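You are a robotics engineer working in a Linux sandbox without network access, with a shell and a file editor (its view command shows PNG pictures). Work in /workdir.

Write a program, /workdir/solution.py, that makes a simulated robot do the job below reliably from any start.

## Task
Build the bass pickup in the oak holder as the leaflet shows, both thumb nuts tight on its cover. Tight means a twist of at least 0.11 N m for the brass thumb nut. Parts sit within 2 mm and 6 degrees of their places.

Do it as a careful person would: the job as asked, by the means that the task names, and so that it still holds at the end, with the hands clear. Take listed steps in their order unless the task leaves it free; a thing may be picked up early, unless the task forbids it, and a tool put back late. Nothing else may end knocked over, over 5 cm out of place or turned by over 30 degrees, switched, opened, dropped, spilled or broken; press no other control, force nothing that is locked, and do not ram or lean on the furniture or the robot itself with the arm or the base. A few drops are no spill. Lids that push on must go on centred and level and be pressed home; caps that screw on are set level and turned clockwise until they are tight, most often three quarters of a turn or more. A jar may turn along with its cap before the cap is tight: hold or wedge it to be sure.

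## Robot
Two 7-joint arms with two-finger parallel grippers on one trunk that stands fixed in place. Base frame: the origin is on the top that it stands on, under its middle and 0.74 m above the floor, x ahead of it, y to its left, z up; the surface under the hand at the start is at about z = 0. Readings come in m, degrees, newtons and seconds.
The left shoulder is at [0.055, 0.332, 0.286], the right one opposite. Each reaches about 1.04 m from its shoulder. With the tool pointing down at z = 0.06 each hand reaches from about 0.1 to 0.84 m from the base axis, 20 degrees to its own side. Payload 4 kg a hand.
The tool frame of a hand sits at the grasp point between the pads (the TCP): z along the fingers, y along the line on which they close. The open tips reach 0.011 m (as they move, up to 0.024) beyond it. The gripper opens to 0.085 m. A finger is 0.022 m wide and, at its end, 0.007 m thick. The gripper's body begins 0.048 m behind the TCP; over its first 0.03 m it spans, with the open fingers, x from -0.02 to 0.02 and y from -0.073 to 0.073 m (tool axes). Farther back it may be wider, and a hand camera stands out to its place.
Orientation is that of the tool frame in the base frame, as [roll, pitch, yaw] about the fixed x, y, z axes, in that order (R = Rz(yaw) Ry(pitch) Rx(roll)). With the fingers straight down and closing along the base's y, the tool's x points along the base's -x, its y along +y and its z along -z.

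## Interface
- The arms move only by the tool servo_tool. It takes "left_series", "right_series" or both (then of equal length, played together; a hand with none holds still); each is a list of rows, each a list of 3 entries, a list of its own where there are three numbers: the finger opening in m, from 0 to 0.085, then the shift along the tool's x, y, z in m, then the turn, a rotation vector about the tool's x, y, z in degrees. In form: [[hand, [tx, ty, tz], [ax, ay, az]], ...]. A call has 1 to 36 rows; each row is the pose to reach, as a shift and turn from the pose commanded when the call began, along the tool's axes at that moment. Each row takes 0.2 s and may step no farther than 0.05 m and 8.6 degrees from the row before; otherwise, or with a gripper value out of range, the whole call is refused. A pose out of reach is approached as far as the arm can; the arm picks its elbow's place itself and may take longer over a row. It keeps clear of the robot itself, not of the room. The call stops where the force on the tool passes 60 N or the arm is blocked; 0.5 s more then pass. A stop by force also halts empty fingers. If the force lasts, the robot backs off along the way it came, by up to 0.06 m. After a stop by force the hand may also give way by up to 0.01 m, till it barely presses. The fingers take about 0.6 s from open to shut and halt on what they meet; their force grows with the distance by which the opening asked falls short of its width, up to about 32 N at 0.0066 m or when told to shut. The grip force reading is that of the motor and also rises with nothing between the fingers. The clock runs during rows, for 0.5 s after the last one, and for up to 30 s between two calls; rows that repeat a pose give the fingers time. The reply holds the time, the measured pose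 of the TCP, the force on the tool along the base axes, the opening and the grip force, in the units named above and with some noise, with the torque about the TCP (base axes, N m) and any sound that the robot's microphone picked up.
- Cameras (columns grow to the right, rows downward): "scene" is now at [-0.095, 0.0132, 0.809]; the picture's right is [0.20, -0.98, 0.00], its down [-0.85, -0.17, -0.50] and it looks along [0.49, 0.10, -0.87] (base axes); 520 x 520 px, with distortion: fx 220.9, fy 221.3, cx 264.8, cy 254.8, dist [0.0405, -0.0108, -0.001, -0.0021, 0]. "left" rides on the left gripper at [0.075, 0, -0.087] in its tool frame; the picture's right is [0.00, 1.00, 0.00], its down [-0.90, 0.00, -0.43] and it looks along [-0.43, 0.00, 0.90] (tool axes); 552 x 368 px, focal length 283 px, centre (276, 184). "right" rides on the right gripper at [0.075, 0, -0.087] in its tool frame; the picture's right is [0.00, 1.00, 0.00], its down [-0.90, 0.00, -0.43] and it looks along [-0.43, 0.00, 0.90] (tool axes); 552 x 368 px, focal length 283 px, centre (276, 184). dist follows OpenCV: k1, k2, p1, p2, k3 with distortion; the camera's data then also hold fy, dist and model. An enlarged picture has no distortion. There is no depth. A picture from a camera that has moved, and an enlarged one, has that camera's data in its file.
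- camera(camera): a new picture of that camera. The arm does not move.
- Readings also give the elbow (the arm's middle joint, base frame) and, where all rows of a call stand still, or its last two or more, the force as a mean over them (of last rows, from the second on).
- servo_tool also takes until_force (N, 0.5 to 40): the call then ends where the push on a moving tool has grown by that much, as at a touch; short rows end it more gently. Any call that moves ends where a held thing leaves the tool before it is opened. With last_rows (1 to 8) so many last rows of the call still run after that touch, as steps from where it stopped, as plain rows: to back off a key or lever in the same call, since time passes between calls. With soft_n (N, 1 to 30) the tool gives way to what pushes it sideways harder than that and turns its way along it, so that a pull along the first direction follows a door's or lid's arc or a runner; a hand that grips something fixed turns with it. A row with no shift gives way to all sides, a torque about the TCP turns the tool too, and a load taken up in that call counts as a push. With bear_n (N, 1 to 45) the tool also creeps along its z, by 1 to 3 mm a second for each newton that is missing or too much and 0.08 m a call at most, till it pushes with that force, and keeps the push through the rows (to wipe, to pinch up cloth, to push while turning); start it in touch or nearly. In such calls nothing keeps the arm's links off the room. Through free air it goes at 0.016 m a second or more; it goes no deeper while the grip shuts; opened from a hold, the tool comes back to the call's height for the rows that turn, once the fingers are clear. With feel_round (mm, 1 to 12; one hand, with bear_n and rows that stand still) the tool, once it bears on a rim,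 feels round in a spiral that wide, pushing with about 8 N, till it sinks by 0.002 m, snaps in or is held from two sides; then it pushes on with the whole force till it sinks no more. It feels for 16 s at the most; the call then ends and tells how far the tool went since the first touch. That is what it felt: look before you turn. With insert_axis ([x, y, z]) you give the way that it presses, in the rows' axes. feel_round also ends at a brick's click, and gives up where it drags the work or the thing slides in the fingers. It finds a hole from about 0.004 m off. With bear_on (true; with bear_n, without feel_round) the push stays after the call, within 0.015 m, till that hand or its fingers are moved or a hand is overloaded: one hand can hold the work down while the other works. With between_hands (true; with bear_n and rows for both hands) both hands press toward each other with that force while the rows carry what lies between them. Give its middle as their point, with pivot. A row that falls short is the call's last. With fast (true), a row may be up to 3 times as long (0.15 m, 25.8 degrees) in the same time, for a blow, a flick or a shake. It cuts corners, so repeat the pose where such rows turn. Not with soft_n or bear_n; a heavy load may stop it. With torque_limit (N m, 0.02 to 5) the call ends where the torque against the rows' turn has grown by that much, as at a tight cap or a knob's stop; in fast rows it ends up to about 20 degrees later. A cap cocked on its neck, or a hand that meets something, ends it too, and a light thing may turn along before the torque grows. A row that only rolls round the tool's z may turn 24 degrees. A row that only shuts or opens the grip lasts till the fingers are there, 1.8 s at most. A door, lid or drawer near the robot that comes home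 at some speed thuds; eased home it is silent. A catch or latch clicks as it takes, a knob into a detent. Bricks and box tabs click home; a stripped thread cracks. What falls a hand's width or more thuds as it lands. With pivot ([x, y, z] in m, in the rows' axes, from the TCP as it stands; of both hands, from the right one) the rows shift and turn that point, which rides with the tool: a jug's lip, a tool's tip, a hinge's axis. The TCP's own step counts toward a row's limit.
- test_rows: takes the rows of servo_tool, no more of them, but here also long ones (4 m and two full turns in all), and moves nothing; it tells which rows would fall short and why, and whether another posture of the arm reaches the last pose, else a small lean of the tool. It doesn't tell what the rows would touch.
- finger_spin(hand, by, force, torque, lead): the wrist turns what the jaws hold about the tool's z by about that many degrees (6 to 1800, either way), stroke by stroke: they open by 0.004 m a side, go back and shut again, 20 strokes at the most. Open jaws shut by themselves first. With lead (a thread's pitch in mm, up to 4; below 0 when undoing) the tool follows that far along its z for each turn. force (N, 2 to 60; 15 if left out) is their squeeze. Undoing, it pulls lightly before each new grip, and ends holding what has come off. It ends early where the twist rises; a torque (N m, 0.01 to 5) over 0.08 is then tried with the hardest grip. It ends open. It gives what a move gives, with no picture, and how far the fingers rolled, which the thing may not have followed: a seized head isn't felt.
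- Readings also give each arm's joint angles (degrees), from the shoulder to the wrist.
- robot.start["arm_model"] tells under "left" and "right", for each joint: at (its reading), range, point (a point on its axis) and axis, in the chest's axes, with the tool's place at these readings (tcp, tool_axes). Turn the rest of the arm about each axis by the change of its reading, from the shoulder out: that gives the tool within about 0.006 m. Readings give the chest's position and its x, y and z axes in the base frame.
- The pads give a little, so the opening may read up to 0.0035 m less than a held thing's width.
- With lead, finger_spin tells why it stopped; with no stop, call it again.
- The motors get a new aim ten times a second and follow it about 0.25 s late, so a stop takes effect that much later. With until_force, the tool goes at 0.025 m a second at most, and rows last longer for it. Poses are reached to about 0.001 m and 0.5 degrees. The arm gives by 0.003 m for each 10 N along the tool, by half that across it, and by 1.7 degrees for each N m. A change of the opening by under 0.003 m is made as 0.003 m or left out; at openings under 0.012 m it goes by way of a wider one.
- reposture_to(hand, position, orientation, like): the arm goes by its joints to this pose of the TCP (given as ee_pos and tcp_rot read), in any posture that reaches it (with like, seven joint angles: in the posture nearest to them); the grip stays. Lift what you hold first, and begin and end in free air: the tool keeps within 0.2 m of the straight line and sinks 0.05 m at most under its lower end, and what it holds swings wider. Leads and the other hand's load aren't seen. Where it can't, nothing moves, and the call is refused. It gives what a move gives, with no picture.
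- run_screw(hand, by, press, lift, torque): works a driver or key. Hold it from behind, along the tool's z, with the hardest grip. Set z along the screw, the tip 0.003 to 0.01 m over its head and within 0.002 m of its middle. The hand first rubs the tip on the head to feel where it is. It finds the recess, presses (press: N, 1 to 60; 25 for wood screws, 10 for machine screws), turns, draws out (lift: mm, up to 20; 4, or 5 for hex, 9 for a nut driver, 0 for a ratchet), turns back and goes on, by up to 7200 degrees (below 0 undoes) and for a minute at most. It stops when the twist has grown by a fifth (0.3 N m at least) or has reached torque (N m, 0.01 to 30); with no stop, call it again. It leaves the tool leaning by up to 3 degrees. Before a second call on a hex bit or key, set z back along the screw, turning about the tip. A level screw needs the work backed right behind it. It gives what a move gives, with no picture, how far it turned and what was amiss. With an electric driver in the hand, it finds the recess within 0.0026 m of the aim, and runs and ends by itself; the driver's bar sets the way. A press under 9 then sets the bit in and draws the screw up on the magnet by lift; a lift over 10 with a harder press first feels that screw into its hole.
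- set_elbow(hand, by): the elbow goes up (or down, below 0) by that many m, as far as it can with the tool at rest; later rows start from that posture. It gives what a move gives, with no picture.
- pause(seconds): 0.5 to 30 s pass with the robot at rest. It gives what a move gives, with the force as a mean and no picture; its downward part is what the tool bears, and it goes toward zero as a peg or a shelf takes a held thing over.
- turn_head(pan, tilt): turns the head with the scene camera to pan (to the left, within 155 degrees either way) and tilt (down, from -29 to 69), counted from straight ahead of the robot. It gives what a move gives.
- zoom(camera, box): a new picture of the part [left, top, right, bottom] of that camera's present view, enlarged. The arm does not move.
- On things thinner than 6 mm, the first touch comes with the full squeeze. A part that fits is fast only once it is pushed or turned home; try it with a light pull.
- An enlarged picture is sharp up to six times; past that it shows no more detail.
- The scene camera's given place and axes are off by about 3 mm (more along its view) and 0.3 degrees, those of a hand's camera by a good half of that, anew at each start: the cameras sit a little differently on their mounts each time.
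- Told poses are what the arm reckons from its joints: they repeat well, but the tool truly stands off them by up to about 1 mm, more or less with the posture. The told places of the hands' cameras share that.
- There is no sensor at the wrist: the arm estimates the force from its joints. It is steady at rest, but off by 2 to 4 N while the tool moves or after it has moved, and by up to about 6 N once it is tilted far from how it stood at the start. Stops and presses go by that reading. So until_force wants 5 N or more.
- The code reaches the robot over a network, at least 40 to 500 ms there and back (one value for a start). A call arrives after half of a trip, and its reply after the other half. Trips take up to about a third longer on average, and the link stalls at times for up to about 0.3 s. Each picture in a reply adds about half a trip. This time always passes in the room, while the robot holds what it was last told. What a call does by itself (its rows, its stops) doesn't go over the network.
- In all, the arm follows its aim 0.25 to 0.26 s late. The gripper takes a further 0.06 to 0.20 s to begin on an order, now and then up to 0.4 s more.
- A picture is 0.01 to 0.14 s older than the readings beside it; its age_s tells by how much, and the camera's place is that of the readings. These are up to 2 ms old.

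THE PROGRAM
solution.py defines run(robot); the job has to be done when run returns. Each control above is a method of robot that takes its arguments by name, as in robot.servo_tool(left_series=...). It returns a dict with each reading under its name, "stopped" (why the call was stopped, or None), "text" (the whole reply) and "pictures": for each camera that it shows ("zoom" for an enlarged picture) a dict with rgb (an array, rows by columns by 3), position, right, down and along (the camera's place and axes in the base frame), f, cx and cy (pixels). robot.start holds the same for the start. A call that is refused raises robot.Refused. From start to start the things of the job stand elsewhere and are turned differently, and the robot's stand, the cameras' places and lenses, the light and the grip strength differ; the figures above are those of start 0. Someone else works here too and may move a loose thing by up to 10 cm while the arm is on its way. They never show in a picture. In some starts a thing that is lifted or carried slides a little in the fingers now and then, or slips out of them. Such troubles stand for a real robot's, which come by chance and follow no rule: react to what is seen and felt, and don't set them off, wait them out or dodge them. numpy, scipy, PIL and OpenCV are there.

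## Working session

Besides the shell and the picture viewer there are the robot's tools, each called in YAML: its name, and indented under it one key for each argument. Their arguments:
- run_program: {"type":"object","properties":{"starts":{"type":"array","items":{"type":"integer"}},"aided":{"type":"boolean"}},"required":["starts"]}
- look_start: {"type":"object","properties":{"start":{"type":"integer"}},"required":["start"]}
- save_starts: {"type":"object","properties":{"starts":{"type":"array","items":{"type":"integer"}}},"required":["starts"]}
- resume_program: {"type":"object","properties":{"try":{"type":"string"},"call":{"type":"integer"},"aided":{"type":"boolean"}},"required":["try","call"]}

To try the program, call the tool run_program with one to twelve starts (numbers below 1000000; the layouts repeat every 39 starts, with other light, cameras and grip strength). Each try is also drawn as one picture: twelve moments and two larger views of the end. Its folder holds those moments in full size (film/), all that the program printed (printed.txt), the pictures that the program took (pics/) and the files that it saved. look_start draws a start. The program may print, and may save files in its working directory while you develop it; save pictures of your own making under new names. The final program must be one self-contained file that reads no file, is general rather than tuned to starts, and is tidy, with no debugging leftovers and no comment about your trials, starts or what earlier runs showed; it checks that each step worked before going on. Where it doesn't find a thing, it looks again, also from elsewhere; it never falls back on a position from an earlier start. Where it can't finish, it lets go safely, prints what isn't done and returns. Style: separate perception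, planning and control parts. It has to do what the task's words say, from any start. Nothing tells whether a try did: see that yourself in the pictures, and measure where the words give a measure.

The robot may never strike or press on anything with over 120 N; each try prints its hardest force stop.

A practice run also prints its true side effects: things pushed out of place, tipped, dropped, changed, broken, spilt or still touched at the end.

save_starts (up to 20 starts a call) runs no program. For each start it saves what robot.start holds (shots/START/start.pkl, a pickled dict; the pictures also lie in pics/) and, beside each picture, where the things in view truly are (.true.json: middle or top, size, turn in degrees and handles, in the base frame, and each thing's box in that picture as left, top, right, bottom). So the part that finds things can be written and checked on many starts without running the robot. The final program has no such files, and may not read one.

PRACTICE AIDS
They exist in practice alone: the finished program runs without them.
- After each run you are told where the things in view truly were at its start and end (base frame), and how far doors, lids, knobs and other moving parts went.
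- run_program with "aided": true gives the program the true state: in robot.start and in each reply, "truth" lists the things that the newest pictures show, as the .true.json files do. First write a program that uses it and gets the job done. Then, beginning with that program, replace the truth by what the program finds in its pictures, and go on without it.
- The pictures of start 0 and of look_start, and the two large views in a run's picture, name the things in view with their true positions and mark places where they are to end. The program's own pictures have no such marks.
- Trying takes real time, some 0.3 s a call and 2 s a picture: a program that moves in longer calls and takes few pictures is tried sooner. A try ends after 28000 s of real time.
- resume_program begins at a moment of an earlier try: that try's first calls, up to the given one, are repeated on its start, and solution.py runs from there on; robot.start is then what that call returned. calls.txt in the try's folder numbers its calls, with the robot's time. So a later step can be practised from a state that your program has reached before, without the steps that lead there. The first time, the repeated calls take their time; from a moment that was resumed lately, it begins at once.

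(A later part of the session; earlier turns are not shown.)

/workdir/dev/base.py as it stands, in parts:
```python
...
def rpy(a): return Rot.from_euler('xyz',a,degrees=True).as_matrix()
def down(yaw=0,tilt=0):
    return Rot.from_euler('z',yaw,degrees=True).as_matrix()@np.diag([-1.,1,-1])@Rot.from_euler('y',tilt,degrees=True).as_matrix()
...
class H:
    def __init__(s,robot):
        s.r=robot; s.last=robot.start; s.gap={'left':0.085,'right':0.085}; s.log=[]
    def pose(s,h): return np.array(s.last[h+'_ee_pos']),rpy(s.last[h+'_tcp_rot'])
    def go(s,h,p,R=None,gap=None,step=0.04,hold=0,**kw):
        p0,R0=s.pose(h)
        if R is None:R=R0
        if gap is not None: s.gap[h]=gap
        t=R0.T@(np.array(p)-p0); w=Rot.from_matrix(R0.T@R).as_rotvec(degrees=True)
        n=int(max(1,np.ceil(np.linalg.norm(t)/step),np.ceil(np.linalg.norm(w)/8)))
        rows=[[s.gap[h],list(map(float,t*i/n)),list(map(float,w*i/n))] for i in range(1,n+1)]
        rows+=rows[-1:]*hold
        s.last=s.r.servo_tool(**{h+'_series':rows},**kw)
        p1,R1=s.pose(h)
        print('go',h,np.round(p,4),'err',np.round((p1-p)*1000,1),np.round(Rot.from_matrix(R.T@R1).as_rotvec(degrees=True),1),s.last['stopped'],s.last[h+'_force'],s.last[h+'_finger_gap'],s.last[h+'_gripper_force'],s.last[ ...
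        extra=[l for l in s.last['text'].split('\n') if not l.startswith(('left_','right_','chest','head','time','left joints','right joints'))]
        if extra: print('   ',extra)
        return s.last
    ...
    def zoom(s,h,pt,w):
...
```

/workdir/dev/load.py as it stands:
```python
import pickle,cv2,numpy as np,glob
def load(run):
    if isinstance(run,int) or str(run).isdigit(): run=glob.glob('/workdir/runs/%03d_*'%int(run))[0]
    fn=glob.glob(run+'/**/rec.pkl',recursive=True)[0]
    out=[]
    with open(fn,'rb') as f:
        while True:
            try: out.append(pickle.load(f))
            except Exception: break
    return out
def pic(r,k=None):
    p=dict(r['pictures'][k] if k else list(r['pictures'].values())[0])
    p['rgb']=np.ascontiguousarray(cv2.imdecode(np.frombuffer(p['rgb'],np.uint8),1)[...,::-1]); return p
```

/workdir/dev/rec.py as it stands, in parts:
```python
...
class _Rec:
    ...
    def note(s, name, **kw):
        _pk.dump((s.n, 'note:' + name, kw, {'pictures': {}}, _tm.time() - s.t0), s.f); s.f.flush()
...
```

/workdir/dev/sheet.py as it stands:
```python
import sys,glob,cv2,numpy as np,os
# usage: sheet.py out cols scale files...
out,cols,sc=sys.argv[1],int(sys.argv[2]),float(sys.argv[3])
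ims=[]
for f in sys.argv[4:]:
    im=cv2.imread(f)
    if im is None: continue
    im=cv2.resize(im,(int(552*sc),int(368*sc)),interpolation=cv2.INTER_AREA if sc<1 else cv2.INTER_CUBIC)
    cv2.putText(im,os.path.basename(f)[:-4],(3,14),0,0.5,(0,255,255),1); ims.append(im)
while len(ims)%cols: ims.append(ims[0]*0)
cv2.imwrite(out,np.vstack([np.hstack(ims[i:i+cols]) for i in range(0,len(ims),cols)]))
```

```bash
cd /workdir; cat runs/005_start0/printed.txt | cut -c1-330 | head -60;  f=($(ls runs/005_start0/pics/*.png | grep -v 000_)); echo ${#f[@]}; python3 dev/sheet.py /tmp/a.png 3 1 ${f[@]:1:12}
```

```text
go right [ 0.3  -0.12  0.06] err [ 0.2 -0.4  0.1] [-0.1  0.  -0.1] None [1.5, -0.8, 0.3] 0.0852 0.0 [39.5, 27.6, -1.6, 129.2, 1.8, 23.0, 137.5]
go right [ 0.3   -0.12   0.032] err [ 0.1  0.3 -0.3] [-0.   0.  -0.1] None [0.4, -0.2, 1.8] 0.0852 0.1 [39.9, 32.4, -1.4, 130.2, 2.6, 17.4, 136.5]
go right [ 0.3   -0.12   0.005] err [-0.6 -0.1  5.8] [-0.   0.  -0.1] stopped in row 25 (right hand): the force on the tool changed by as much as was asked; the commanded pose now lies on the row's line, as far along as the tool got [-0.8, 0.3, 1.8] 0.0852 0.1 [40.1, 36.0, -1.3, 130.9, 3.2, 13.2, 135.9]
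    ["stopped in row 25 (right hand): the force on the tool changed by as much as was asked; the commanded pose now lies on the row's line, as far along as the tool got"]
['time: 10.9', 'right_ee_pos: [0.2995, -0.1201, 0.0108]', 'right_tcp_rot: [180.0, 0.0, -179.9]', 'right_force: [-0.8, 0.1, 1.6]', 'right_mean force: [-0.88, 0.18, 1.64]', 'right_ft_torque: [-0.02, -0.16, 0.06]', 'right_finger_gap: 0.0852', 'right_gripper_force: 0.4', 'right_joint angles: [40.1, 36.0, -1.2, 130.9, 3.2, 13.2, 135.
go right [ 0.3   -0.12   0.035] err [0.6 0.3 0.5] [-0.1 -0.1  0.4] None [1.0, 0.2, 0.4] 0.0852 0.1 [39.5, 31.8, -1.9, 130.1, 3.2, 18.0, 135.4]
go right [ 0.3   -0.12   0.032] err [-0.7 -0.1 -0.7] [-0.   0.  -0.1] None [0.1, -0.9, 1.0] 0.07 0.0 [39.5, 32.4, -2.0, 130.4, 3.5, 17.2, 135.5]
go right [ 0.3   -0.12   0.005] err [ 0.   0.1 11.1] [-0.   0.  -0.1] stopped in row 20 (right hand): the force on the tool changed by as much as was asked; the commanded pose now lies on the row's line, as far along as the tool got [-0.4, -1.3, 0.8] 0.0704 0.2 [39.7, 35.1, -1.8, 130.7, 4.1, 14.3, 135.0]
    ["stopped in row 20 (right hand): the force on the tool changed by as much as was asked; the commanded pose now lies on the row's line, as far along as the tool got"]
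['time: 19.8', 'right_ee_pos: [0.3, -0.12, 0.0161]', 'right_tcp_rot: [180.0, 0.0, -179.9]', 'right_force: [-0.2, -1.2, 0.6]', 'right_mean force: [-0.23, -1.27, 0.71]', 'right_ft_torque: [0.15, -0.16, -0.08]', 'right_finger_gap: 0.0704', 'right_gripper_force: 0.2', 'right_joint angles: [39.7, 35.1, -1.7, 130.7, 4.1, 14.3, 135.0]'
go right [ 0.3   -0.12   0.035] err [ 0.5 -0.3 -0.3] [-0.1 -0.1 -0.1] None [-0.5, 0.0, 0.4] 0.07 0.0 [39.0, 31.9, -2.5, 130.2, 4.3, 17.8, 134.9]
go right [ 0.3   -0.12   0.032] err [-0.8  0.5  0.5] [ 0.5  0.3 -0. ] None [0.5, -1.1, 0.7] 0.0552 0.2 [39.6, 32.5, -2.2, 129.7, 4.3, 18.5, 134.5]
go right [ 0.3   -0.12   0.005] err [-0.1 -0.1 14.9] [0. 0. 0.] stopped in row 17 (right hand): the force on the tool changed by as much as was asked; the commanded pose now lies on the row's line, as far along as the tool got [0.5, 0.3, 0.9] 0.0552 0.1 [39.3, 34.4, -2.2, 130.6, 4.8, 15.0, 134.3]
    ["stopped in row 17 (right hand): the force on the tool changed by as much as was asked; the commanded pose now lies on the row's line, as far along as the tool got"]
['time: 28.1', 'right_ee_pos: [0.2999, -0.1201, 0.0199]', 'right_tcp_rot: [-180.0, 0.0, 180.0]', 'right_force: [0.4, 0.3, 0.7]', 'right_mean force: [0.4, 0.34, 0.69]', 'right_ft_torque: [-0.02, -0.26, 0.19]', 'right_finger_gap: 0.0552', 'right_gripper_force: 0.0', 'right_joint angles: [39.3, 34.4, -2.2, 130.6, 4.8, 15.0, 134.3]'
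go right [ 0.3   -0.12   0.035] err [-0.3  0.3  0.1] [-0.1 -0.1 -0.1] None [1.1, 0.7, 0.8] 0.0552 0.0 [38.8, 31.9, -2.9, 130.2, 4.9, 17.8, 134.2]
go right [ 0.3   -0.12   0.032] err [ 0.   0.6 -0.1] [-0.1 -0.   0.5] None [1.0, -0.5, 0.6] 0.04 0.0 [38.9, 32.4, -2.8, 130.2, 4.8, 17.5, 133.8]
go right [ 0.3   -0.12   0.005] err [ 0.5  0.2 17.6] [-0. -0.  0.] stopped in row 13 (right hand): the force on the tool changed by as much as was asked; the commanded pose now lies on the row's line, as far along as the tool got [1.0, 1.4, 1.3] 0.04 0.1 [38.9, 34.1, -2.7, 130.4, 5.5, 15.6, 133.7]
    ["stopped in row 13 (right hand): the force on the tool changed by as much as was asked; the commanded pose now lies on the row's line, as far along as the tool got"]
['time: 35.5', 'right_ee_pos: [0.3005, -0.1198, 0.0226]', 'right_tcp_rot: [180.0, 0.0, 180.0]', 'right_force: [1.1, 1.3, 0.9]', 'right_mean force: [1.08, 1.39, 1.02]', 'right_ft_torque: [-0.23, 0.01, -0.02]', 'right_finger_gap: 0.04', 'right_gripper_force: 0.0', 'right_joint angles: [38.9, 34.1, -2.7, 130.4, 5.5, 15.6, 133.7]', 
go right [ 0.3   -0.12   0.035] err [-0.1 -0.8  0.4] [-0.1 -0.   0. ] None [-1.1, -0.3, 0.6] 0.04 0.1 [38.3, 31.8, -3.3, 130.3, 5.5, 17.9, 133.7]
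go right [ 0.3   -0.12   0.032] err [-0.4  0.4 -0.8] [-0.1 -0.   0. ] None [-0.3, -0.8, 0.9] 0.0252 0.0 [38.6, 32.5, -3.2, 130.3, 5.6, 17.3, 133.4]
go right [ 0.3   -0.12   0.005] err [ 0.1  0.7 18.8] [-0.1 -0.   0. ] stopped in row 11 (right hand): the force on the tool changed by as much as was asked; the commanded pose now lies on the row's line, as far along as the tool got [0.2, -0.4, 1.4] 0.0252 0.0 [38.8, 33.8, -3.0, 130.4, 5.9, 15.9, 133.1]
    ["stopped in row 11 (right hand): the force on the tool changed by as much as was asked; the commanded pose now lies on the row's line, as far along as the tool got"]
['time: 42.6', 'right_ee_pos: [0.3001, -0.1193, 0.0238]', 'right_tcp_rot: [179.9, 0.0, 180.0]', 'right_force: [0.1, -0.4, 1.2]', 'right_mean force: [0.15, -0.37, 1.18]', 'right_ft_torque: [-0.03, -0.25, 0.03]', 'right_finger_gap: 0.0252', 'right_gripper_force: 0.0', 'right_joint angles: [38.8, 33.8, -3.0, 130.4, 5.9, 15.8, 133.1
go right [ 0.3   -0.12   0.035] err [-0.8  0.1  0. ] [ 0.4 -0.1  0. ] None [0.8, 0.7, 0.2] 0.0252 0.1 [39.2, 31.9, -2.9, 130.0, 6.1, 18.3, 132.6]
go right [ 0.3   -0.12   0.032] err [ 0.4 -0.3  0.7] [ 0.   0.5 -0.1] None [-0.7, 1.0, -0.8] 0.0152 0.0 [37.6, 32.5, -3.9, 129.7, 5.8, 18.3, 133.6]
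go right [ 0.3   -0.12   0.005] err [ 0.3  0.1 19.3] [-0.   0.  -0.1] stopped in row 10 (right hand): the force on the tool changed by as much as was asked; the commanded pose now lies on the row's line, as far along as the tool got [-0.8, -0.5, 1.2] 0.0152 0.0 [38.5, 33.8, -3.2, 130.4, 6.4, 16.0, 132.8]
    ["stopped in row 10 (right hand): the force on the tool changed by as much as was asked; the commanded pose now lies on the row's line, as far along as the tool got"]
['time: 49.4', 'right_ee_pos: [0.3004, -0.1198, 0.0243]', 'right_tcp_rot: [180.0, 0.0, -179.9]', 'right_force: [-0.7, -0.4, 1.0]', 'right_mean force: [-0.74, -0.47, 0.99]', 'right_ft_torque: [0.12, -0.15, -0.07]', 'right_finger_gap: 0.0152', 'right_gripper_force: 0.0', 'right_joint angles: [38.5, 33.8, -3.2, 130.4, 6.3, 16.0, 13
go right [ 0.3   -0.12   0.035] err [-0.1 -0.6  0.2] [-0.1  0.  -0.1] None [0.6, 0.3, 0.0] 0.0152 0.2 [38.0, 31.9, -3.8, 130.2, 6.3, 18.0, 132.9]
go right [ 0.3   -0.12   0.032] err [ 0.3 -0.5 -0.4] [-0.1 -0.   0.4] None [-0.3, 0.8, -0.4] 0.0084 0.2 [38.1, 32.5, -3.5, 130.3, 6.3, 17.3, 132.4]
go right [ 0.3   -0.12   0.005] err [ 0.  -0.2 19.3] [-0.1 -0.   0.5] stopped in row 11 (right hand): the force on the tool changed by as much as was asked; the commanded pose now lies on the row's line, as far along as the tool got [0.2, -1.1, 1.2] 0.0084 0.0 [38.4, 33.7, -3.3, 130.5, 6.6, 15.8, 132.0]
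    ["stopped in row 11 (right hand): the force on the tool changed by as much as was asked; the commanded pose now lies on the row's line, as far along as the tool got"]
['time: 56.4', 'right_ee_pos: [0.2999, -0.1202, 0.0243]', 'right_tcp_rot: [179.9, 0.0, 179.6]', 'right_force: [0.2, -1.1, 1.0]', 'right_mean force: [0.21, -1.11, 1.04]', 'right_ft_torque: [-0.06, 0.04, -0.16]', 'right_finger_gap: 0.0084', 'right_gripper_force: 0.1', 'right_joint angles: [38.4, 33.7, -3.3, 130.5, 6.6, 15.8, 132.0
go right [ 0.3   -0.12   0.035] err [0.1 0.7 0.1] [-0.1 -0.1 -0. ] None [0.1, -0.5, 0.5] 0.0084 0.0 [38.0, 32.0, -4.0, 130.1, 6.8, 18.0, 132.2]
go right [ 0.3   -0.12   0.032] err [ 0.2 -0.2  0.2] [ 0.4 -0.1 -0.1] None [-0.6, -1.4, 0.5] 0.0 26.1 [38.8, 32.5, -3.3, 130.0, 7.1, 17.9, 131.7]
go right [ 0.3   -0.12   0.005] err [-0.2 -0.3 18.9] [ 0.1  0.2 -0.1] stopped in row 11 (right hand): the force on the tool changed by as much as was asked; the commanded pose now lies on the row's line, as far along as the tool got [-0.4, -0.6, 1.0] 0.0 25.6 [38.0, 33.9, -3.8, 130.2, 7.3, 16.4, 131.9]
    ["stopped in row 11 (right hand): the force on the tool changed by as much as was asked; the commanded pose now lies on the row's line, as far along as the tool got"]
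['time: 63.4', 'right_ee_pos: [0.2999, -0.1202, 0.024]', 'right_tcp_rot: [-179.9, -0.2, -179.9]', 'right_force: [-0.3, -0.6, 0.8]', 'right_mean force: [-0.37, -0.6, 0.76]', 'right_ft_torque: [0.01, -0.07, -0.12]', 'right_finger_gap: 0.0', 'right_gripper_force: 26.2', 'right_joint angles: [38.0, 33.9, -3.8, 130.2, 7.3, 16.4, 131.
go right [ 0.3   -0.12   0.035] err [-0.2  0.  -0.3] [ 0.1  0.2 -0.1] None [0.3, 0.5, 1.7] 0.0 26.4 [37.5, 32.1, -4.5, 129.9, 7.2, 18.5, 131.9]
go right [ 0.3  -0.12  0.2 ] err [-0.8 -1.1  0.4] [-0.1 -0.1 -0.2] None [-0.1, -0.1, -0.1] 0.0852 0.1 [31.0, 9.7, -11.3, 117.9, 2.4, 52.5, 136.5]
go right [ 0.25 -0.1   0.25] err [ 0.2  1.  -0.4] [ 0.  -0.2  0.2] None [0.3, -0.2, 0.2] 0.0852 0.1 [40.4, 3.3, -10.7, 114.6, 0.9, 62.2, 68.3]
go right [ 0.25 -0.1   0.25] err [ 0.4 -0.4 -0.2] [ 0.1  0.  -0. ] None [-0.5, -0.5, -0.8] 0.0852 0.1 [42.6, 3.0, -7.8, 114.8, 0.4, 62.2, -20.5]
go right [ 0.2  -0.1   0.25] err [ 0.   0.5 -0.1] [-0.1  0.  -0. ] None [0.8, 0.1, -0.9] 0.0852 0.1 [40.6, 10.2, 3.5, 112.4, -19.1, 76.0, -39.3]
go right [ 0.2 -0.1  0.3] err [ 0.1 -0.5  0. ] [ 0.1  0.1 -0.1] None [1.0, 1.3, -0.1] 0.0852 0.0 [30.2, 21.9, 5.0, 102.3, -28.3, 99.2, -28.1]
go right [ 0.3 -0.1  0.3] err [-0.3 -0.1  0.1] [-0.1 -0.2  0.1] None [0.5, -0.9, 1.0] 0.0852 0.1 [33.8, 4.9, -10.8, 102.8, 1.2, 72.5, 35.0]
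go right [ 0.3 -0.1  0.3] err [-0.4  0.4  0.3] [-0.2 -0.   0. ] None [0.5, 0.2, 1.0] 0.0852 0.1 [26.9, 5.2, -18.1, 102.8, 1.5, 72.2, 134.6]
['time: 86.8', 'right_ee_pos: [0.5, 0.0001, 0.2493]', 'right_tcp_rot: [-180.0, 0.1, 179.9]', 'right_force: [-0.7, -0.6, 0.2]', 'right_ft_torque: [0.19, -0.21, -0.01]', 'right_finger_gap: 0.0852', 'right_gripper_force: 0.0', 'right_joint angles: [27.0, 36.9, -18.9, 67.0, 11.5, 77.9, 135.1]', 'right_elbow: [0.286, -0.221, 0.6241]'
['time: 96.1', 'right_ee_pos: [0.3498, 0.1002, 0.2001]', 'right_tcp_rot: [179.8, 0.0, 0.1]', 'right_force: [0.1, -0.2, 1.1]', 'right_ft_torque: [-0.32, -0.22, -0.21]', 'right_finger_gap: 0.0852', 'right_gripper_force: 0.0', 'right_joint angles: [84.0, 39.9, 50.3, 81.7, -31.0, 73.0, -31.1]', 'right_elbow: [0.096, -0.0591, 0.605]'
['time: 102.3', 'right_ee_pos: [0.35, 0.1003, 0.1998]', 'right_tcp_rot: [179.8, 0.1, 90.0]', 'right_force: [0.1, -0.1, 0.9]', 'right_ft_torque: [0.02, -0.19, -0.03]', 'right_finger_gap: 0.0852', 'right_gripper_force: 0.1', 'right_joint angles: [23.4, 51.2, -68.9, 79.1, 47.6, 81.1, -1.5]', 'right_elbow: [0.3612, -0.2101, 0.554]']
['time: 105.4', 'right_ee_pos: [0.3498, -0.0999, 0.3003]', 'right_tcp_rot: [180.0, 0.0, 90.0]', 'right_force: [-0.2, 0.6, 0.4]', 'right_ft_torque: [-0.03, 0.04, -0.19]', 'right_finger_gap: 0.0852', 'right_gripper_force: 0.1', 'right_joint angles: [9.0, 12.3, -35.9, 96.5, 7.5, 73.6, 43.6]', 'right_elbow: [0.146, -0.3231, 0.698]']
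{'stopped': None, 'text': 'left hand would fall short: row 2, 3, 4 (row 2: joint 4 at its end (1 is at the shoulder); short by 0.056 m and 0.0 degrees; no clear posture reaches the last pose from here)', 'left hand would fall short': 'row 2, 3, 4 (row 2: joint 4 at its end (1 is at the shoulder); short by 0.056 m and 0.0 degrees
['time: 108.7', 'right_ee_pos: [0.3496, -0.1, 0.2995]', 'right_tcp_rot: [-179.9, 0.0, 90.0]', 'right_force: [0.0, 0.4, -0.1]', 'right_ft_torque: [-0.04, 0.08, -0.01]', 'right_finger_gap: 0.0852', 'right_gripper_force: 0.0', 'right_joint angles: [-14.5, 43.6, -98.9, 95.9, 42.9, 91.8, 4.0]', 'right_elbow: [0.333, -0.414, 0.5949]']
['time: 112.6', 'right_ee_pos: [0.3497, -0.1, 0.2998]', 'right_tcp_rot: [180.0, 0.0, 90.0]', 'right_force: [0.0, 0.5, 0.4]', 'right_ft_torque: [-0.11, -0.1, 0.2]', 'right_finger_gap: 0.0852', 'right_gripper_force: 0.0', 'right_joint angles: [30.0, 9.9, -9.8, 97.2, 1.8, 73.1, 49.8]', 'right_elbow: [0.1238, -0.2989, 0.701]', 'righ
real time 33 cpu 1
13
```

View /tmp/a.png

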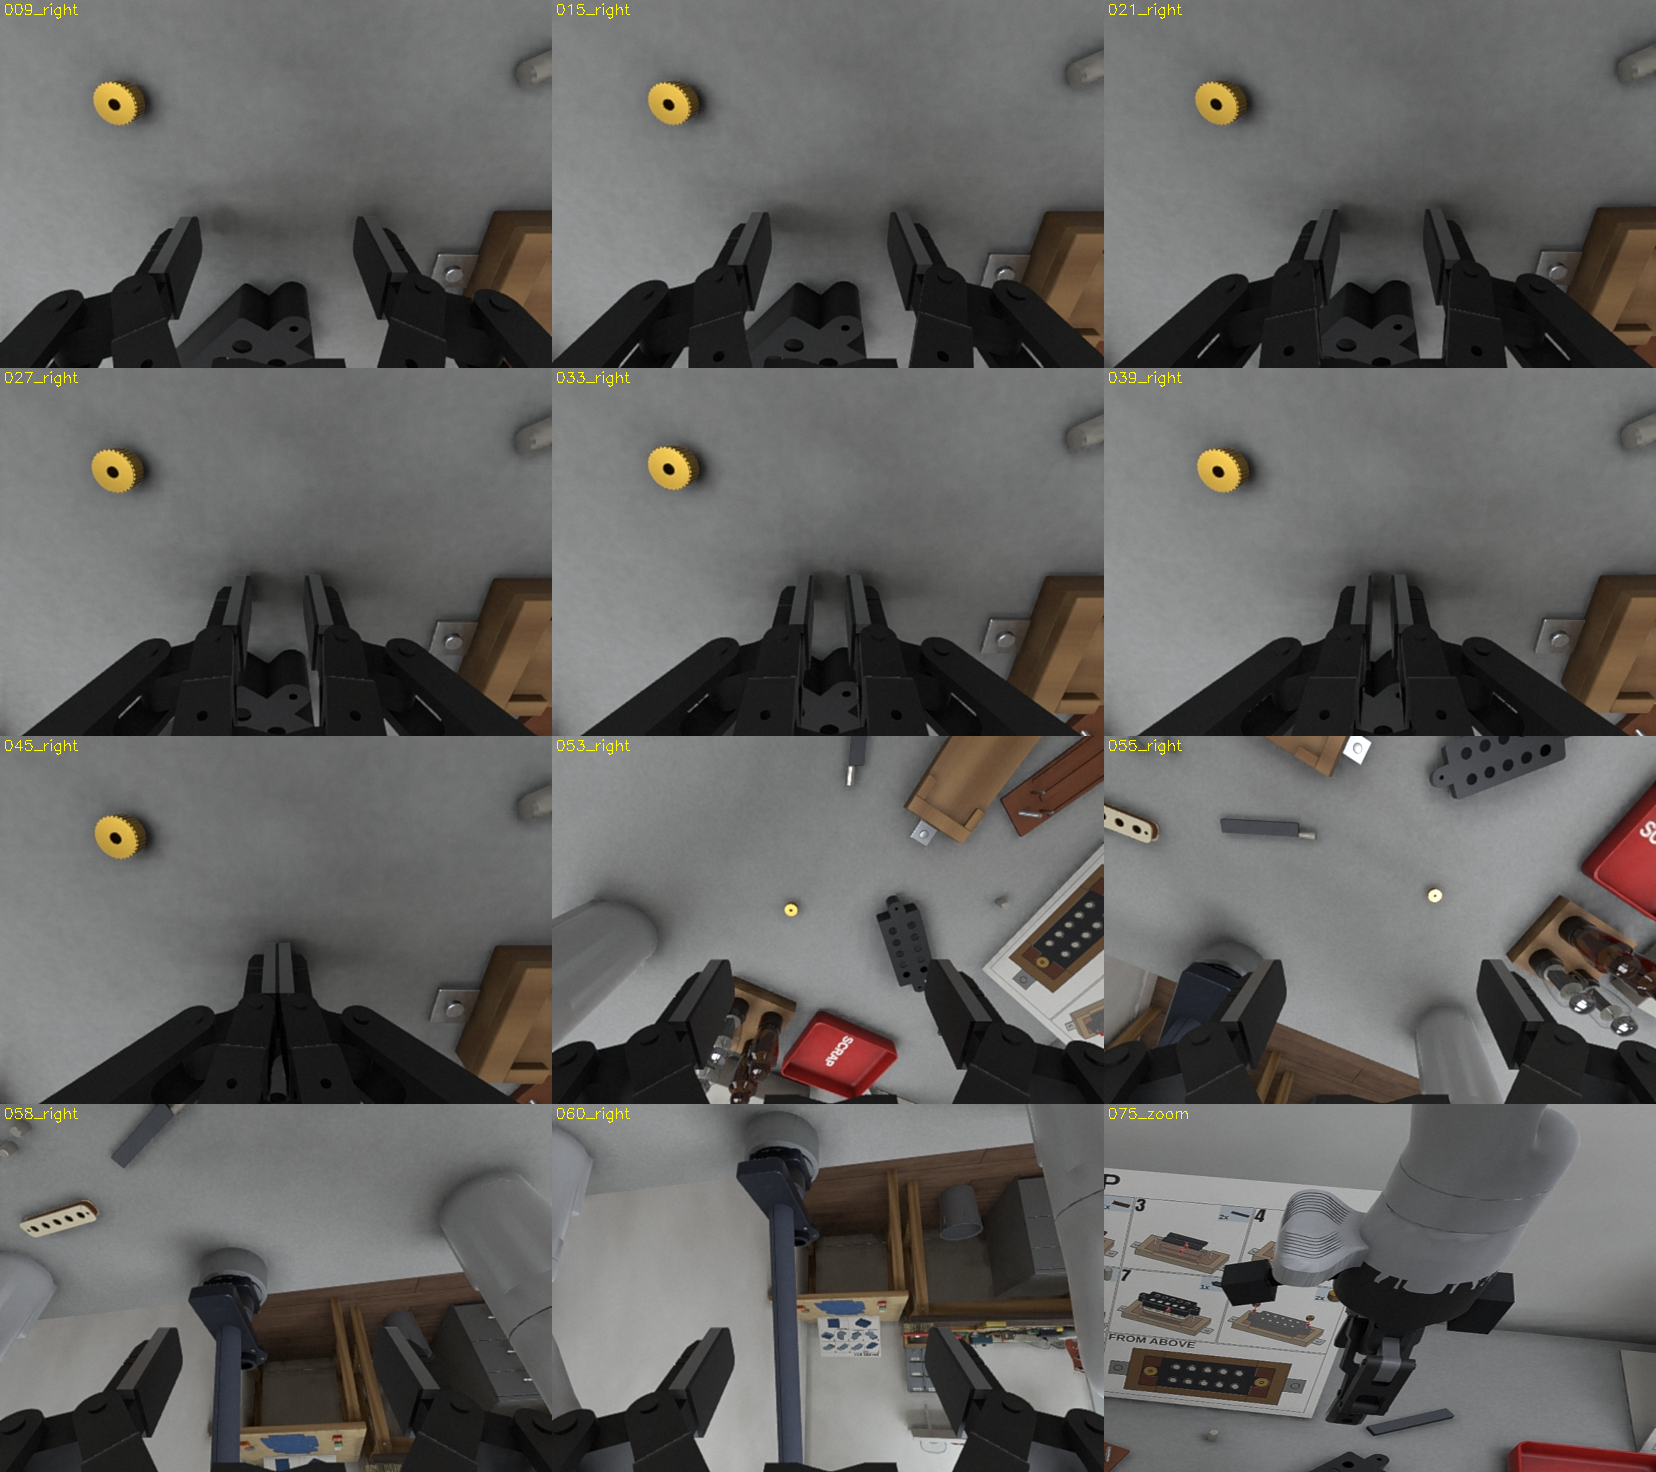

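```bash
cd /workdir; python3 - <<'E'
s=open('dev/base.py').read()
s=s.replace("s.log=[]","s.log=[]; s.cmd={h:s.pose(h) for h in('left','right')}")
s=s.replace("        p0,R0=s.pose(h)\n        if R is None","        p0,R0=s.cmd[h]\n        if R is None")
s=s.replace("        p1,R1=s.pose(h)\n","        p1,R1=s.pose(h); s.cmd[h]=(np.array(p),R) if not s.last['stopped'] else (p1,R1)\n")
open('dev/base.py','w').write(s)
E
cat dev/base.py > solution.py; cat >> solution.py <<'E'
def run(robot):
    h=H(robot)
    sc=robot.start['pictures']['scene']
    def szoom(pt,w):
        q=np.array(pt)-sc['position']; d=q@sc['along']; u=sc['cx']+sc['f']*(q@sc['right'])/d; v=sc['cy']+sc['f']*(q@sc['down'])/d; r=sc['f']*w/2/d
        robot.zoom(camera='scene',box=[float(x) for x in (u-r,v-r,u+r,v+r)])
    # hand outline: tool z perpendicular to the view
    p=np.array([0.3,-0.05,0.2]); 
    for yaw,gap in((-90,0.085),(0,0.085),(0,0.02),(-180,0.02)):
        R=Rot.from_euler('y',50,degrees=True).as_matrix()@down(yaw)
        h.go('right',p,R,gap=gap,hold=2); szoom(p-0.1*R[:,2],0.36); robot.camera(camera='left')
    h.go('right',[0.33,-0.05,0.2],down(-90),gap=0.085)
    # pose errors
    R=down(-90); p=np.array([0.33,-0.05,0.12])
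    h.go('right',p+[0,0,0.03],R)
    for d in [(0,0,0),(0,0,0),(0,0,-5),(0,0,-10),(.3,0,-10),(.6,0,-10),(.9,0,-10),(.6,0,-10),(.3,0,-10),(0,0,-10),(0,.3,-10),(0,.6,-10),(0,.9,-10),(0,.6,-10),(0,0,-10),(0,0,-15),(0,0,-20),(0,0,-10),(0,0,0),(0,0,-10),(0,0,-20)]:
        h.go('right',p+np.array(d)/1000,R,hold=1)
    for a in [0.3,0.6,0.9,0.6,0.3,0]:
        h.go('right',p+[0,0,-0.02],down(-90+a),hold=1)
    def views(c,w,yaws,z=0.09,extra=()):
        for yaw,dx in yaws:
            R=down(yaw)
            h.go('right',np.array([c[0],c[1],z])+R[:,0]*dx,R,hold=1); robot.note('view',c=c); h.zoom('right',c,w)
            for e in extra: h.zoom('right',e,0.06)
    views([0.33,0.08,0.02],0.24,[(0,-0.02),(-60,0),(-120,0),(-180,-0.02),(-240,0)],z=0.11)
    views([0.435,0.107,0.01],0.17,[(-200,-0.03),(-110,-0.0),(-20,-0.03),(-20,0.04),(-20,-0.09)],extra=[[0.416,0.055,0.015],[0.454,0.159,0.015]])
    views([0.402,-0.153,0.02],0.17,[(-40,-0.02),(-130,0.03),(-130,-0.06),(-220,0.0)],z=0.12)
    views([0.243,-0.182,0.006],0.04,[(-180,0.0),(-90,0.03),(0,-0.05)],z=0.07)
    views([0.215,0.025,0.003],0.12,[(-63,0.0),(-153,0.02),(-153,-0.06)],z=0.07)
    views([0.224,0.171,0.01],0.04,[(-150,0.03),(-90,0.03),(-30,-0.05)],z=0.07)
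    views([0.259,0.29,0.01],0.17,[(-90,0.03),(-30,0.03)],z=0.1)
    h.go('right',[0.18,0.15,0.1],down(-90))
    views([0.139,0.186,0.007],0.12,[(-84,0.03),(-84,-0.02),(-174,0.02),(-174,-0.06)],z=0.075)
E
cat dev/rec.py >> solution.py
```

```text
(no output)
```

run_program:
  starts: [0]

```text
start 0: the program ran to its end; ended at 142 s after 110 calls; force stops 0; side effects: none; picture: runs/006_start0/film.png
truly, at the start (base frame, m): pickup base plate middle [0.435, 0.107, 0.019], turned -110.0 degrees; bar magnet middle [0.21, 0.035, 0.003], turned -63.0 degrees; wound coil middle [0.139, 0.186, 0.007], turned -84.0 degrees; bar magnet middle [0.535, -0.226, 0.003], turned 123.0 degrees; wound coil middle [0.541, 0.365, 0.007], turned -73.0 degrees; steel pole middle [0.353, 0.367, 0.01], turned 124.0 degrees; steel pole middle [0.229, -0.016, 0.005], turned -155.0 degrees; steel pole middle [0.407, 0.223, 0.01], turned 45.0 degrees; steel pole middle [0.224, 0.171, 0.01], turned 97.0 degrees; steel pole middle [0.469, -0.044, 0.01], turned -91.0 degrees; steel pole middle [0.394, 0.364, 0.01], turned -124.0 degrees; steel pole middle [0.329, 0.238, 0.01], turned 164.0 degrees; steel pole middle [0.239, 0.141, 0.01], turned 56.0 degrees; steel pole middle [0.173, 0.38, 0.01], turned -134.0 degrees; steel pole middle [0.373, 0.29, 0.01], turned 69.0 degrees; pickup cover middle [0.402, -0.153, 0.012], turned -40.0 degrees
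truly, at the end (base frame, m): pickup base plate middle [0.435, 0.107, 0.019], turned -110.0 degrees; bar magnet middle [0.21, 0.035, 0.003], turned -63.0 degrees; wound coil middle [0.139, 0.186, 0.007], turned -84.0 degrees; bar magnet middle [0.535, -0.226, 0.003], turned 123.0 degrees; wound coil middle [0.541, 0.365, 0.007], turned -73.0 degrees; steel pole middle [0.353, 0.367, 0.01], turned 124.0 degrees; steel pole middle [0.229, -0.016, 0.005], turned -155.0 degrees; steel pole middle [0.407, 0.223, 0.01], turned 45.0 degrees; steel pole middle [0.224, 0.171, 0.01], turned 97.0 degrees; steel pole middle [0.469, -0.044, 0.01], turned -91.0 degrees; steel pole middle [0.394, 0.364, 0.01], turned -124.0 degrees; steel pole middle [0.329, 0.238, 0.01], turned 164.0 degrees; steel pole middle [0.239, 0.141, 0.01], turned 56.0 degrees; steel pole middle [0.173, 0.38, 0.01], turned -134.0 degrees; steel pole middle [0.373, 0.29, 0.01], turned 69.0 degrees; pickup cover middle [0.402, -0.153, 0.012], turned -40.0 degrees
 -0.1] None [0.2, -0.1, 0.4] 0.0852 0.1 [67.2, 22.5, 36.6, 144.2, -37.9, 21.8, 3.3]
go right [ 0.243 -0.152  0.07 ] err [ 0.4  0.6 -0.1] [-0.3 -0.2  0.1] None [0.5, 0.1, 1.1] 0.0852 0.0 [53.9, 21.6, 12.1, 140.1, -12.6, 19.1, 59.3]
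go right [ 0.293 -0.182  0.07 ] err [0.3 0.  0.1] [-0.1 -0.1  0.1] None [-0.7, 0.8, 0.1] 0.0852 0.0 [21.5, 23.8, -13.5, 135.9, 14.8, 21.3, 132.2]
go right [0.215 0.025 0.07 ] err [ 0.2  0.3 -0.3] [ 0.3 -0.2  0. ] None [0.4, 1.5, 1.7] 0.0848 0.0 [71.2, 31.5, 7.0, 116.1, -6.7, 33.1, 57.4]
go right [0.2328 0.0341 0.07  ] err [-0.3 -0.5 -0.3] [ 0.2 -0.1  0. ] None [-0.8, 1.2, -0.3] 0.0848 0.1 [87.2, 35.4, 32.8, 114.4, -30.6, 38.7, -7.9]
go right [ 0.1615 -0.0022  0.07  ] err [ 0.1  0.1 -0.1] [ 0.3 -0.  -0.1] None [0.5, 0.8, 0.9] 0.0852 0.0 [96.2, 30.2, 32.1, 125.5, -30.8, 31.9, -13.9]
go right [0.25  0.186 0.07 ] err [0.1 0.  0.1] [ 0.1 -0.1  0.2] None [0.1, 0.6, 0.0] 0.0852 0.0 [87.0, 49.0, 31.4, 83.2, -28.6, 55.8, -18.3]
go right [0.224 0.201 0.07 ] err [ 0.   0.  -0.2] [0.1 0.  0.1] None [-0.2, 0.8, 0.4] 0.0852 0.0 [59.2, 50.1, -25.1, 80.2, 23.4, 55.0, 0.1]
go right [0.2673 0.146  0.07  ] err [-0.1  0.1  0. ] [ 0.   0.1 -0.1] None [0.1, -0.8, 1.3] 0.0852 0.0 [43.8, 50.5, -40.0, 88.4, 37.2, 55.0, 54.7]
go right [0.259 0.32  0.1  ] err [   5.4 -110.2  -18.6] [  0.3   0.1 -38.2] None [-0.2, 0.5, 0.3] 0.0852 0.1 [52.0, 53.8, -34.6, 74.0, 31.1, 61.6, 38.1]
    ['right hand out of reach, approached as far as the arm can: row 4 (row 4: the arm would meet the other arm; short by 0.024 m and 8.0 degrees)']
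go right [0.233 0.305 0.1  ] err [  20.2 -123.6  -19.3] [ -0.2   0.2 -38. ] None [-0.1, 0.4, 0.8] 0.0848 0.0 [44.2, 55.3, -48.7, 81.6, 43.8, 62.8, 87.4]
go right [0.18 0.15 0.1 ] err [ 127.3 -122.9  -18.6] [ -0.1   0.  -38.1] None [0.2, -0.5, 1.2] 0.0848 0.1 [31.3, 39.9, -36.0, 105.9, 32.3, 44.8, 43.5]
go right [0.1359 0.2158 0.075 ] err [  95.6 -164.7  -18.8] [  0.1  -0.  -37.9] None [-0.1, -0.8, 0.8] 0.0852 0.0 [42.4, 41.2, -34.4, 110.0, 35.5, 39.8, 35.5]
go right [0.1411 0.1661 0.075 ] err [ 125.8 -150.8  -19.2] [  0.    0.1 -37.9] None [1.8, 1.0, 1.0] 0.0852 0.1 [35.0, 40.1, -34.8, 113.0, 36.3, 38.1, 40.9]
go right [0.1589 0.1881 0.075 ] err [ 107.7 -143.6  -18.8] [  0.2  -0.2 -37.8] None [0.4, 1.6, 0.3] 0.0852 0.1 [53.5, 37.1, -10.5, 108.8, 10.6, 35.1, -26.8]
go right [0.0793 0.1797 0.075 ] err [ 130.1 -191.3  -19.1] [  0.2  -0.1 -37.9] None [0.0, 0.6, -0.7] 0.0852 0.0 [57.2, 31.2, -9.7, 123.2, 10.9, 26.3, -31.5]
real time 49 cpu 1
```

```bash
cd /workdir; cat runs/006_start0/printed.txt | cut -c1-130 | sed -n 5,34p;  f=($(ls runs/006_start0/pics/*zoom.png | grep -v 000_)); echo ${#f[@]}; python3 - <<'E'
import sys; sys.path.insert(0,'dev')
from load import *
from base import *
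L=load(6); ims=[]
for n,name,kw,r,t in L:
    if name=='servo_tool': last=r
    if name=='zoom' and kw['camera']=='scene':
        p=pic(r); im=p['rgb']; R=rpy(last['right_tcp_rot']); t=np.array(last['right_ee_pos'])
        # rectify on the tool plane facing the camera
        ax=0 if abs(R[:,0]@p['along'])<abs(R[:,1]@p['along']) else 1
        a=np.arange(-0.13,0.13,0.0005); z=np.arange(-0.25,0.04,0.0005); Z,A=np.meshgrid(z,a,indexing='ij')
        P=t+A[...,None]*R[:,ax]+Z[...,None]*R[:,2]-p['position']
        d=P@p['along']; im=cv2.remap(im,(p['cx']+p['f']*(P@p['right'])/d).astype('f4'),(p['cy']+p['f']*(P@p['down'])/d).astype('f4'),1)
        im=np.clip((im/255.)**0.6*255,0,255).astype('u1')
        for k in range(-12,13,2): cv2.line(im,(260+k*20,0),(260+k*20,579),(0,255,0) if k==0 else (255,255,0),1) if k%4==0 else None; cv2.putText(im,str(k),(255+k*20,12),0,0.4,(255,0,0))
        for k in range(-24,4,4): cv2.line(im,(0,500+k*20),(519,500+k*20),(255,255,0),1); cv2.putText(im,str(k),(0,498+k*20),0,0.4,(255,0,0))
        cv2.putText(im,'xy'[ax],(480,560),0,1,(255,0,0)); ims.append(im)
cv2.imwrite('/tmp/a.png',np.hstack(ims)[...,::-1])
E
```

```text
go right [ 0.33 -0.05  0.2 ] err [ 0.6 -0.3 -0.2] [-0.1 -0.   0.1] None [-0.1, -0.9, 1.0] 0.0848 0.0 [62.1, 18.1, 21.1, 107.1, -7.
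go right [ 0.33 -0.05  0.15] err [ 0.2 -0.5  0.3] [-0.2 -0.1  0.1] None [-0.3, -0.8, 1.8] 0.0852 0.2 [62.1, 22.8, 21.5, 111.5, -10
go right [ 0.33 -0.05  0.12] err [ 0.2 -0.4  0.3] [-0.2 -0.1  0.1] None [-0.9, 0.5, 0.6] 0.0852 0.1 [60.7, 26.0, 19.9, 113.8, -12.
go right [ 0.33 -0.05  0.12] err [ 0.2 -0.3  0.5] [-0.2 -0.1  0.1] None [-0.9, 0.5, 0.6] 0.0852 0.0 [60.7, 25.9, 19.9, 113.8, -12.
go right [ 0.33  -0.05   0.115] err [ 0.3 -0.2 -0.1] [-0.2 -0.1  0.1] None [0.5, -0.1, 0.8] 0.0848 0.0 [60.4, 26.6, 19.5, 114.1, -
go right [ 0.33 -0.05  0.11] err [ 0.2 -0.3 -0.4] [-0.2 -0.1  0.1] None [-0.1, -0.6, 1.5] 0.0848 0.0 [60.1, 27.1, 19.2, 114.5, -13
go right [ 0.3303 -0.05    0.11  ] err [-0.  -0.2 -0.3] [-0.2 -0.1  0.1] None [-0.1, -0.7, 1.5] 0.0848 0.0 [60.1, 27.1, 19.2, 114.
go right [ 0.3306 -0.05    0.11  ] err [-0.3 -0.2 -0.3] [-0.2 -0.1  0.1] None [-0.1, -0.6, 1.4] 0.0848 0.1 [60.1, 27.1, 19.2, 114.
go right [ 0.3309 -0.05    0.11  ] err [ 0.3  0.  -0.1] [-0.2 -0.1  0.1] None [0.2, -0.8, 1.4] 0.0852 0.1 [60.0, 27.2, 19.2, 114.3
go right [ 0.3306 -0.05    0.11  ] err [ 0.5  0.  -0.1] [-0.2 -0.1  0.1] None [0.2, -0.8, 1.4] 0.0852 0.0 [60.0, 27.2, 19.2, 114.3
go right [ 0.3303 -0.05    0.11  ] err [-0.2 -0.5 -0.3] [-0.2 -0.1  0.1] None [0.1, -0.4, 0.6] 0.0848 0.0 [60.1, 27.1, 19.2, 114.5
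go right [ 0.33 -0.05  0.11] err [ 0.1 -0.5 -0.4] [-0.2 -0.1  0.1] None [0.1, -0.3, 0.6] 0.0848 0.2 [60.1, 27.1, 19.2, 114.5, -13.
go right [ 0.33   -0.0497  0.11  ] err [ 0.1 -0.8 -0.4] [-0.2 -0.1  0.1] None [0.1, -0.4, 0.6] 0.0848 0.0 [60.1, 27.1, 19.2, 114.5
go right [ 0.33   -0.0494  0.11  ] err [ 0.   0.2 -0.2] [-0.2 -0.1  0.1] None [0.3, -0.2, 0.1] 0.0852 0.1 [60.2, 27.2, 19.2, 114.4
go right [ 0.33   -0.0491  0.11  ] err [ 0.  -0.2 -0.2] [-0.2 -0.1  0.1] None [0.3, -0.2, 0.1] 0.0852 0.0 [60.2, 27.2, 19.2, 114.4
go right [ 0.33   -0.0494  0.11  ] err [ 0.   0.1 -0.2] [-0.2 -0.1  0.1] None [0.3, -0.2, 0.1] 0.0852 0.0 [60.2, 27.2, 19.2, 114.4
go right [ 0.33 -0.05  0.11] err [ 0.3 -0.3 -0.4] [-0.2 -0.1  0.1] None [0.6, -0.3, -0.3] 0.0852 0.1 [60.1, 27.1, 19.2, 114.5, -13
go right [ 0.33  -0.05   0.105] err [ 0.3  0.  -0.2] [-0.3 -0.1  0.1] None [0.2, 0.2, 0.4] 0.0848 0.0 [59.8, 27.7, 18.9, 114.7, -1
go right [ 0.33 -0.05  0.1 ] err [-0.1 -0.4  0.1] [-0.2 -0.1  0.1] None [-0.5, -0.7, 1.8] 0.0848 0.1 [59.6, 28.2, 18.5, 115.1, -13
go right [ 0.33 -0.05  0.11] err [ 0.1 -0.2 -0.1] [-0.3 -0.   0.1] None [0.4, 0.0, 0.3] 0.0852 0.0 [59.9, 27.1, 18.9, 114.5, -12.9
go right [ 0.33 -0.05  0.12] err [0.7 0.3 0.1] [0.1 0.  0.1] None [-0.2, 0.0, 0.4] 0.0848 0.1 [59.8, 26.1, 19.1, 113.5, -12.4, 42.
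go right [ 0.33 -0.05  0.11] err [-0.3 -0.1 -0.2] [ 0.1 -0.1  0.1] None [-0.5, 0.5, 1.0] 0.0848 0.1 [59.4, 27.2, 18.5, 114.2, -12.
go right [ 0.33 -0.05  0.1 ] err [ 0.3 -0.3  0. ] [0.1 0.  0.1] None [0.0, 0.9, 1.1] 0.0852 0.0 [60.0, 28.4, 19.6, 114.9, -14.8, 3
go right [ 0.33 -0.05  0.1 ] err [0.1 0.2 0. ] [ 0.1 -0.  -0.1] None [-0.7, 0.7, 1.3] 0.0852 0.0 [60.0, 28.5, 19.4, 114.8, -14.6, 
go right [ 0.33 -0.05  0.1 ] err [ 0.1 -0.2  0. ] [0.1 0.  0.2] None [-0.7, 0.7, 1.2] 0.0852 0.0 [60.0, 28.4, 19.4, 114.8, -14.6, 
go right [ 0.33 -0.05  0.1 ] err [ 0.1 -0.3 -0.1] [0.1 0.  0. ] None [-0.5, 1.0, 1.1] 0.0852 0.1 [59.9, 28.4, 19.3, 114.8, -14.5, 
go right [ 0.33 -0.05  0.1 ] err [ 0.1 -0.3 -0.1] [0.1 0.  0.2] None [-0.2, 0.9, 1.0] 0.0852 0.1 [60.0, 28.4, 19.4, 114.8, -14.6, 
go right [ 0.33 -0.05  0.1 ] err [ 0.1 -0.3 -0.1] [ 0.1 -0.  -0.1] None [-0.2, 0.9, 1.0] 0.0852 0.1 [60.0, 28.4, 19.4, 114.8, -14.
go right [ 0.33 -0.05  0.1 ] err [ 0.1 -0.3 -0.1] [0.1 0.  0.1] None [-0.6, 0.3, 0.6] 0.0852 0.0 [60.1, 28.5, 19.5, 114.9, -14.7, 
go right [0.35 0.08 0.11] err [ 0.3  0.  -0.5] [ 0.  -0.1  0.2] None [-0.2, -0.9, 0.5] 0.0848 0.1 [50.8, 38.2, -6.0, 91.1, 4.9, 50
43
```

View /tmp/a.png

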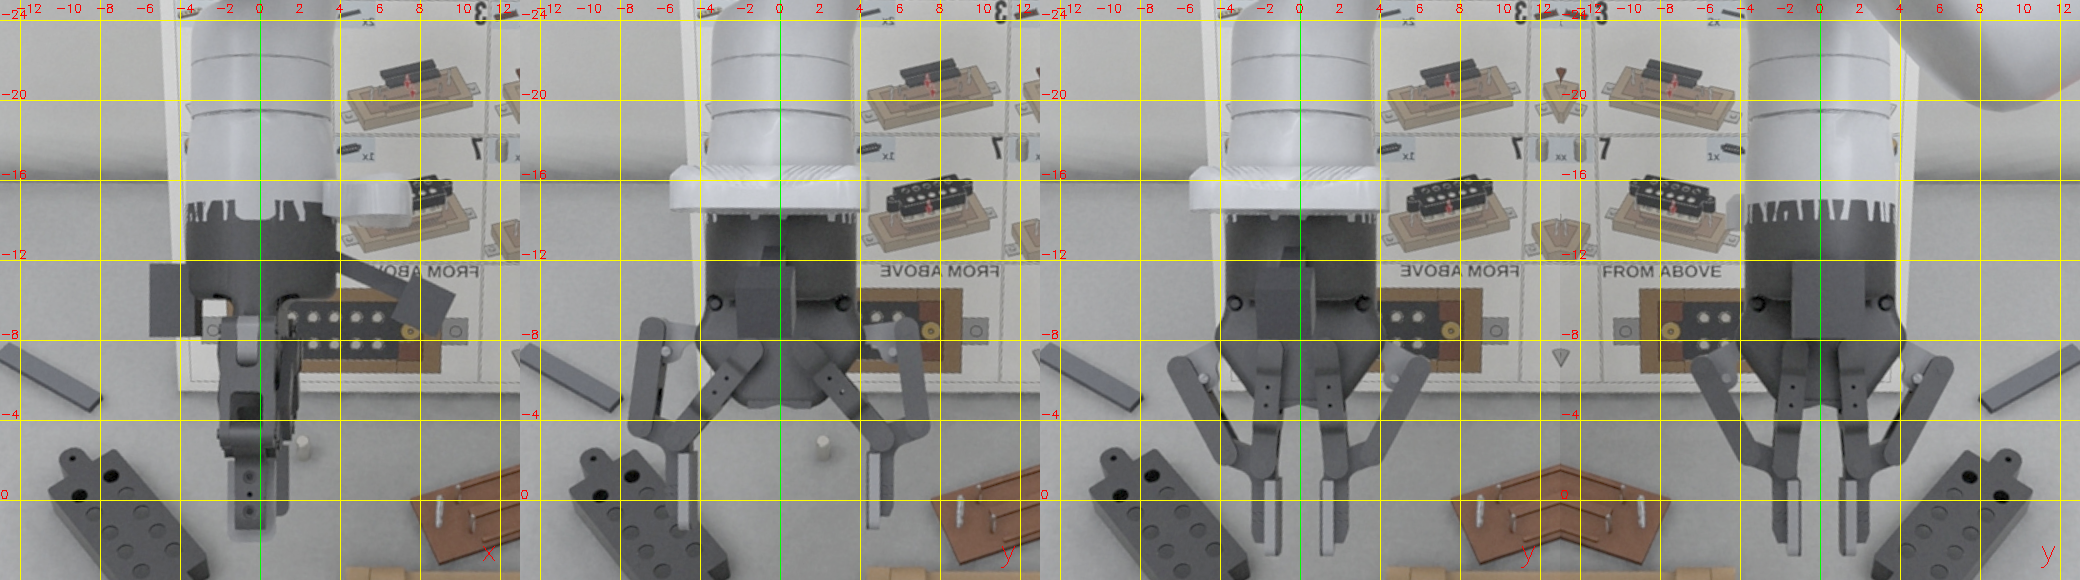

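```bash
cd /workdir; f=($(ls runs/006_start0/pics/*zoom.png | grep -v 000_)); python3 dev/sheet.py /tmp/a.png 5 0.7 ${f[@]:4:33}
```

```text
(no output)
```

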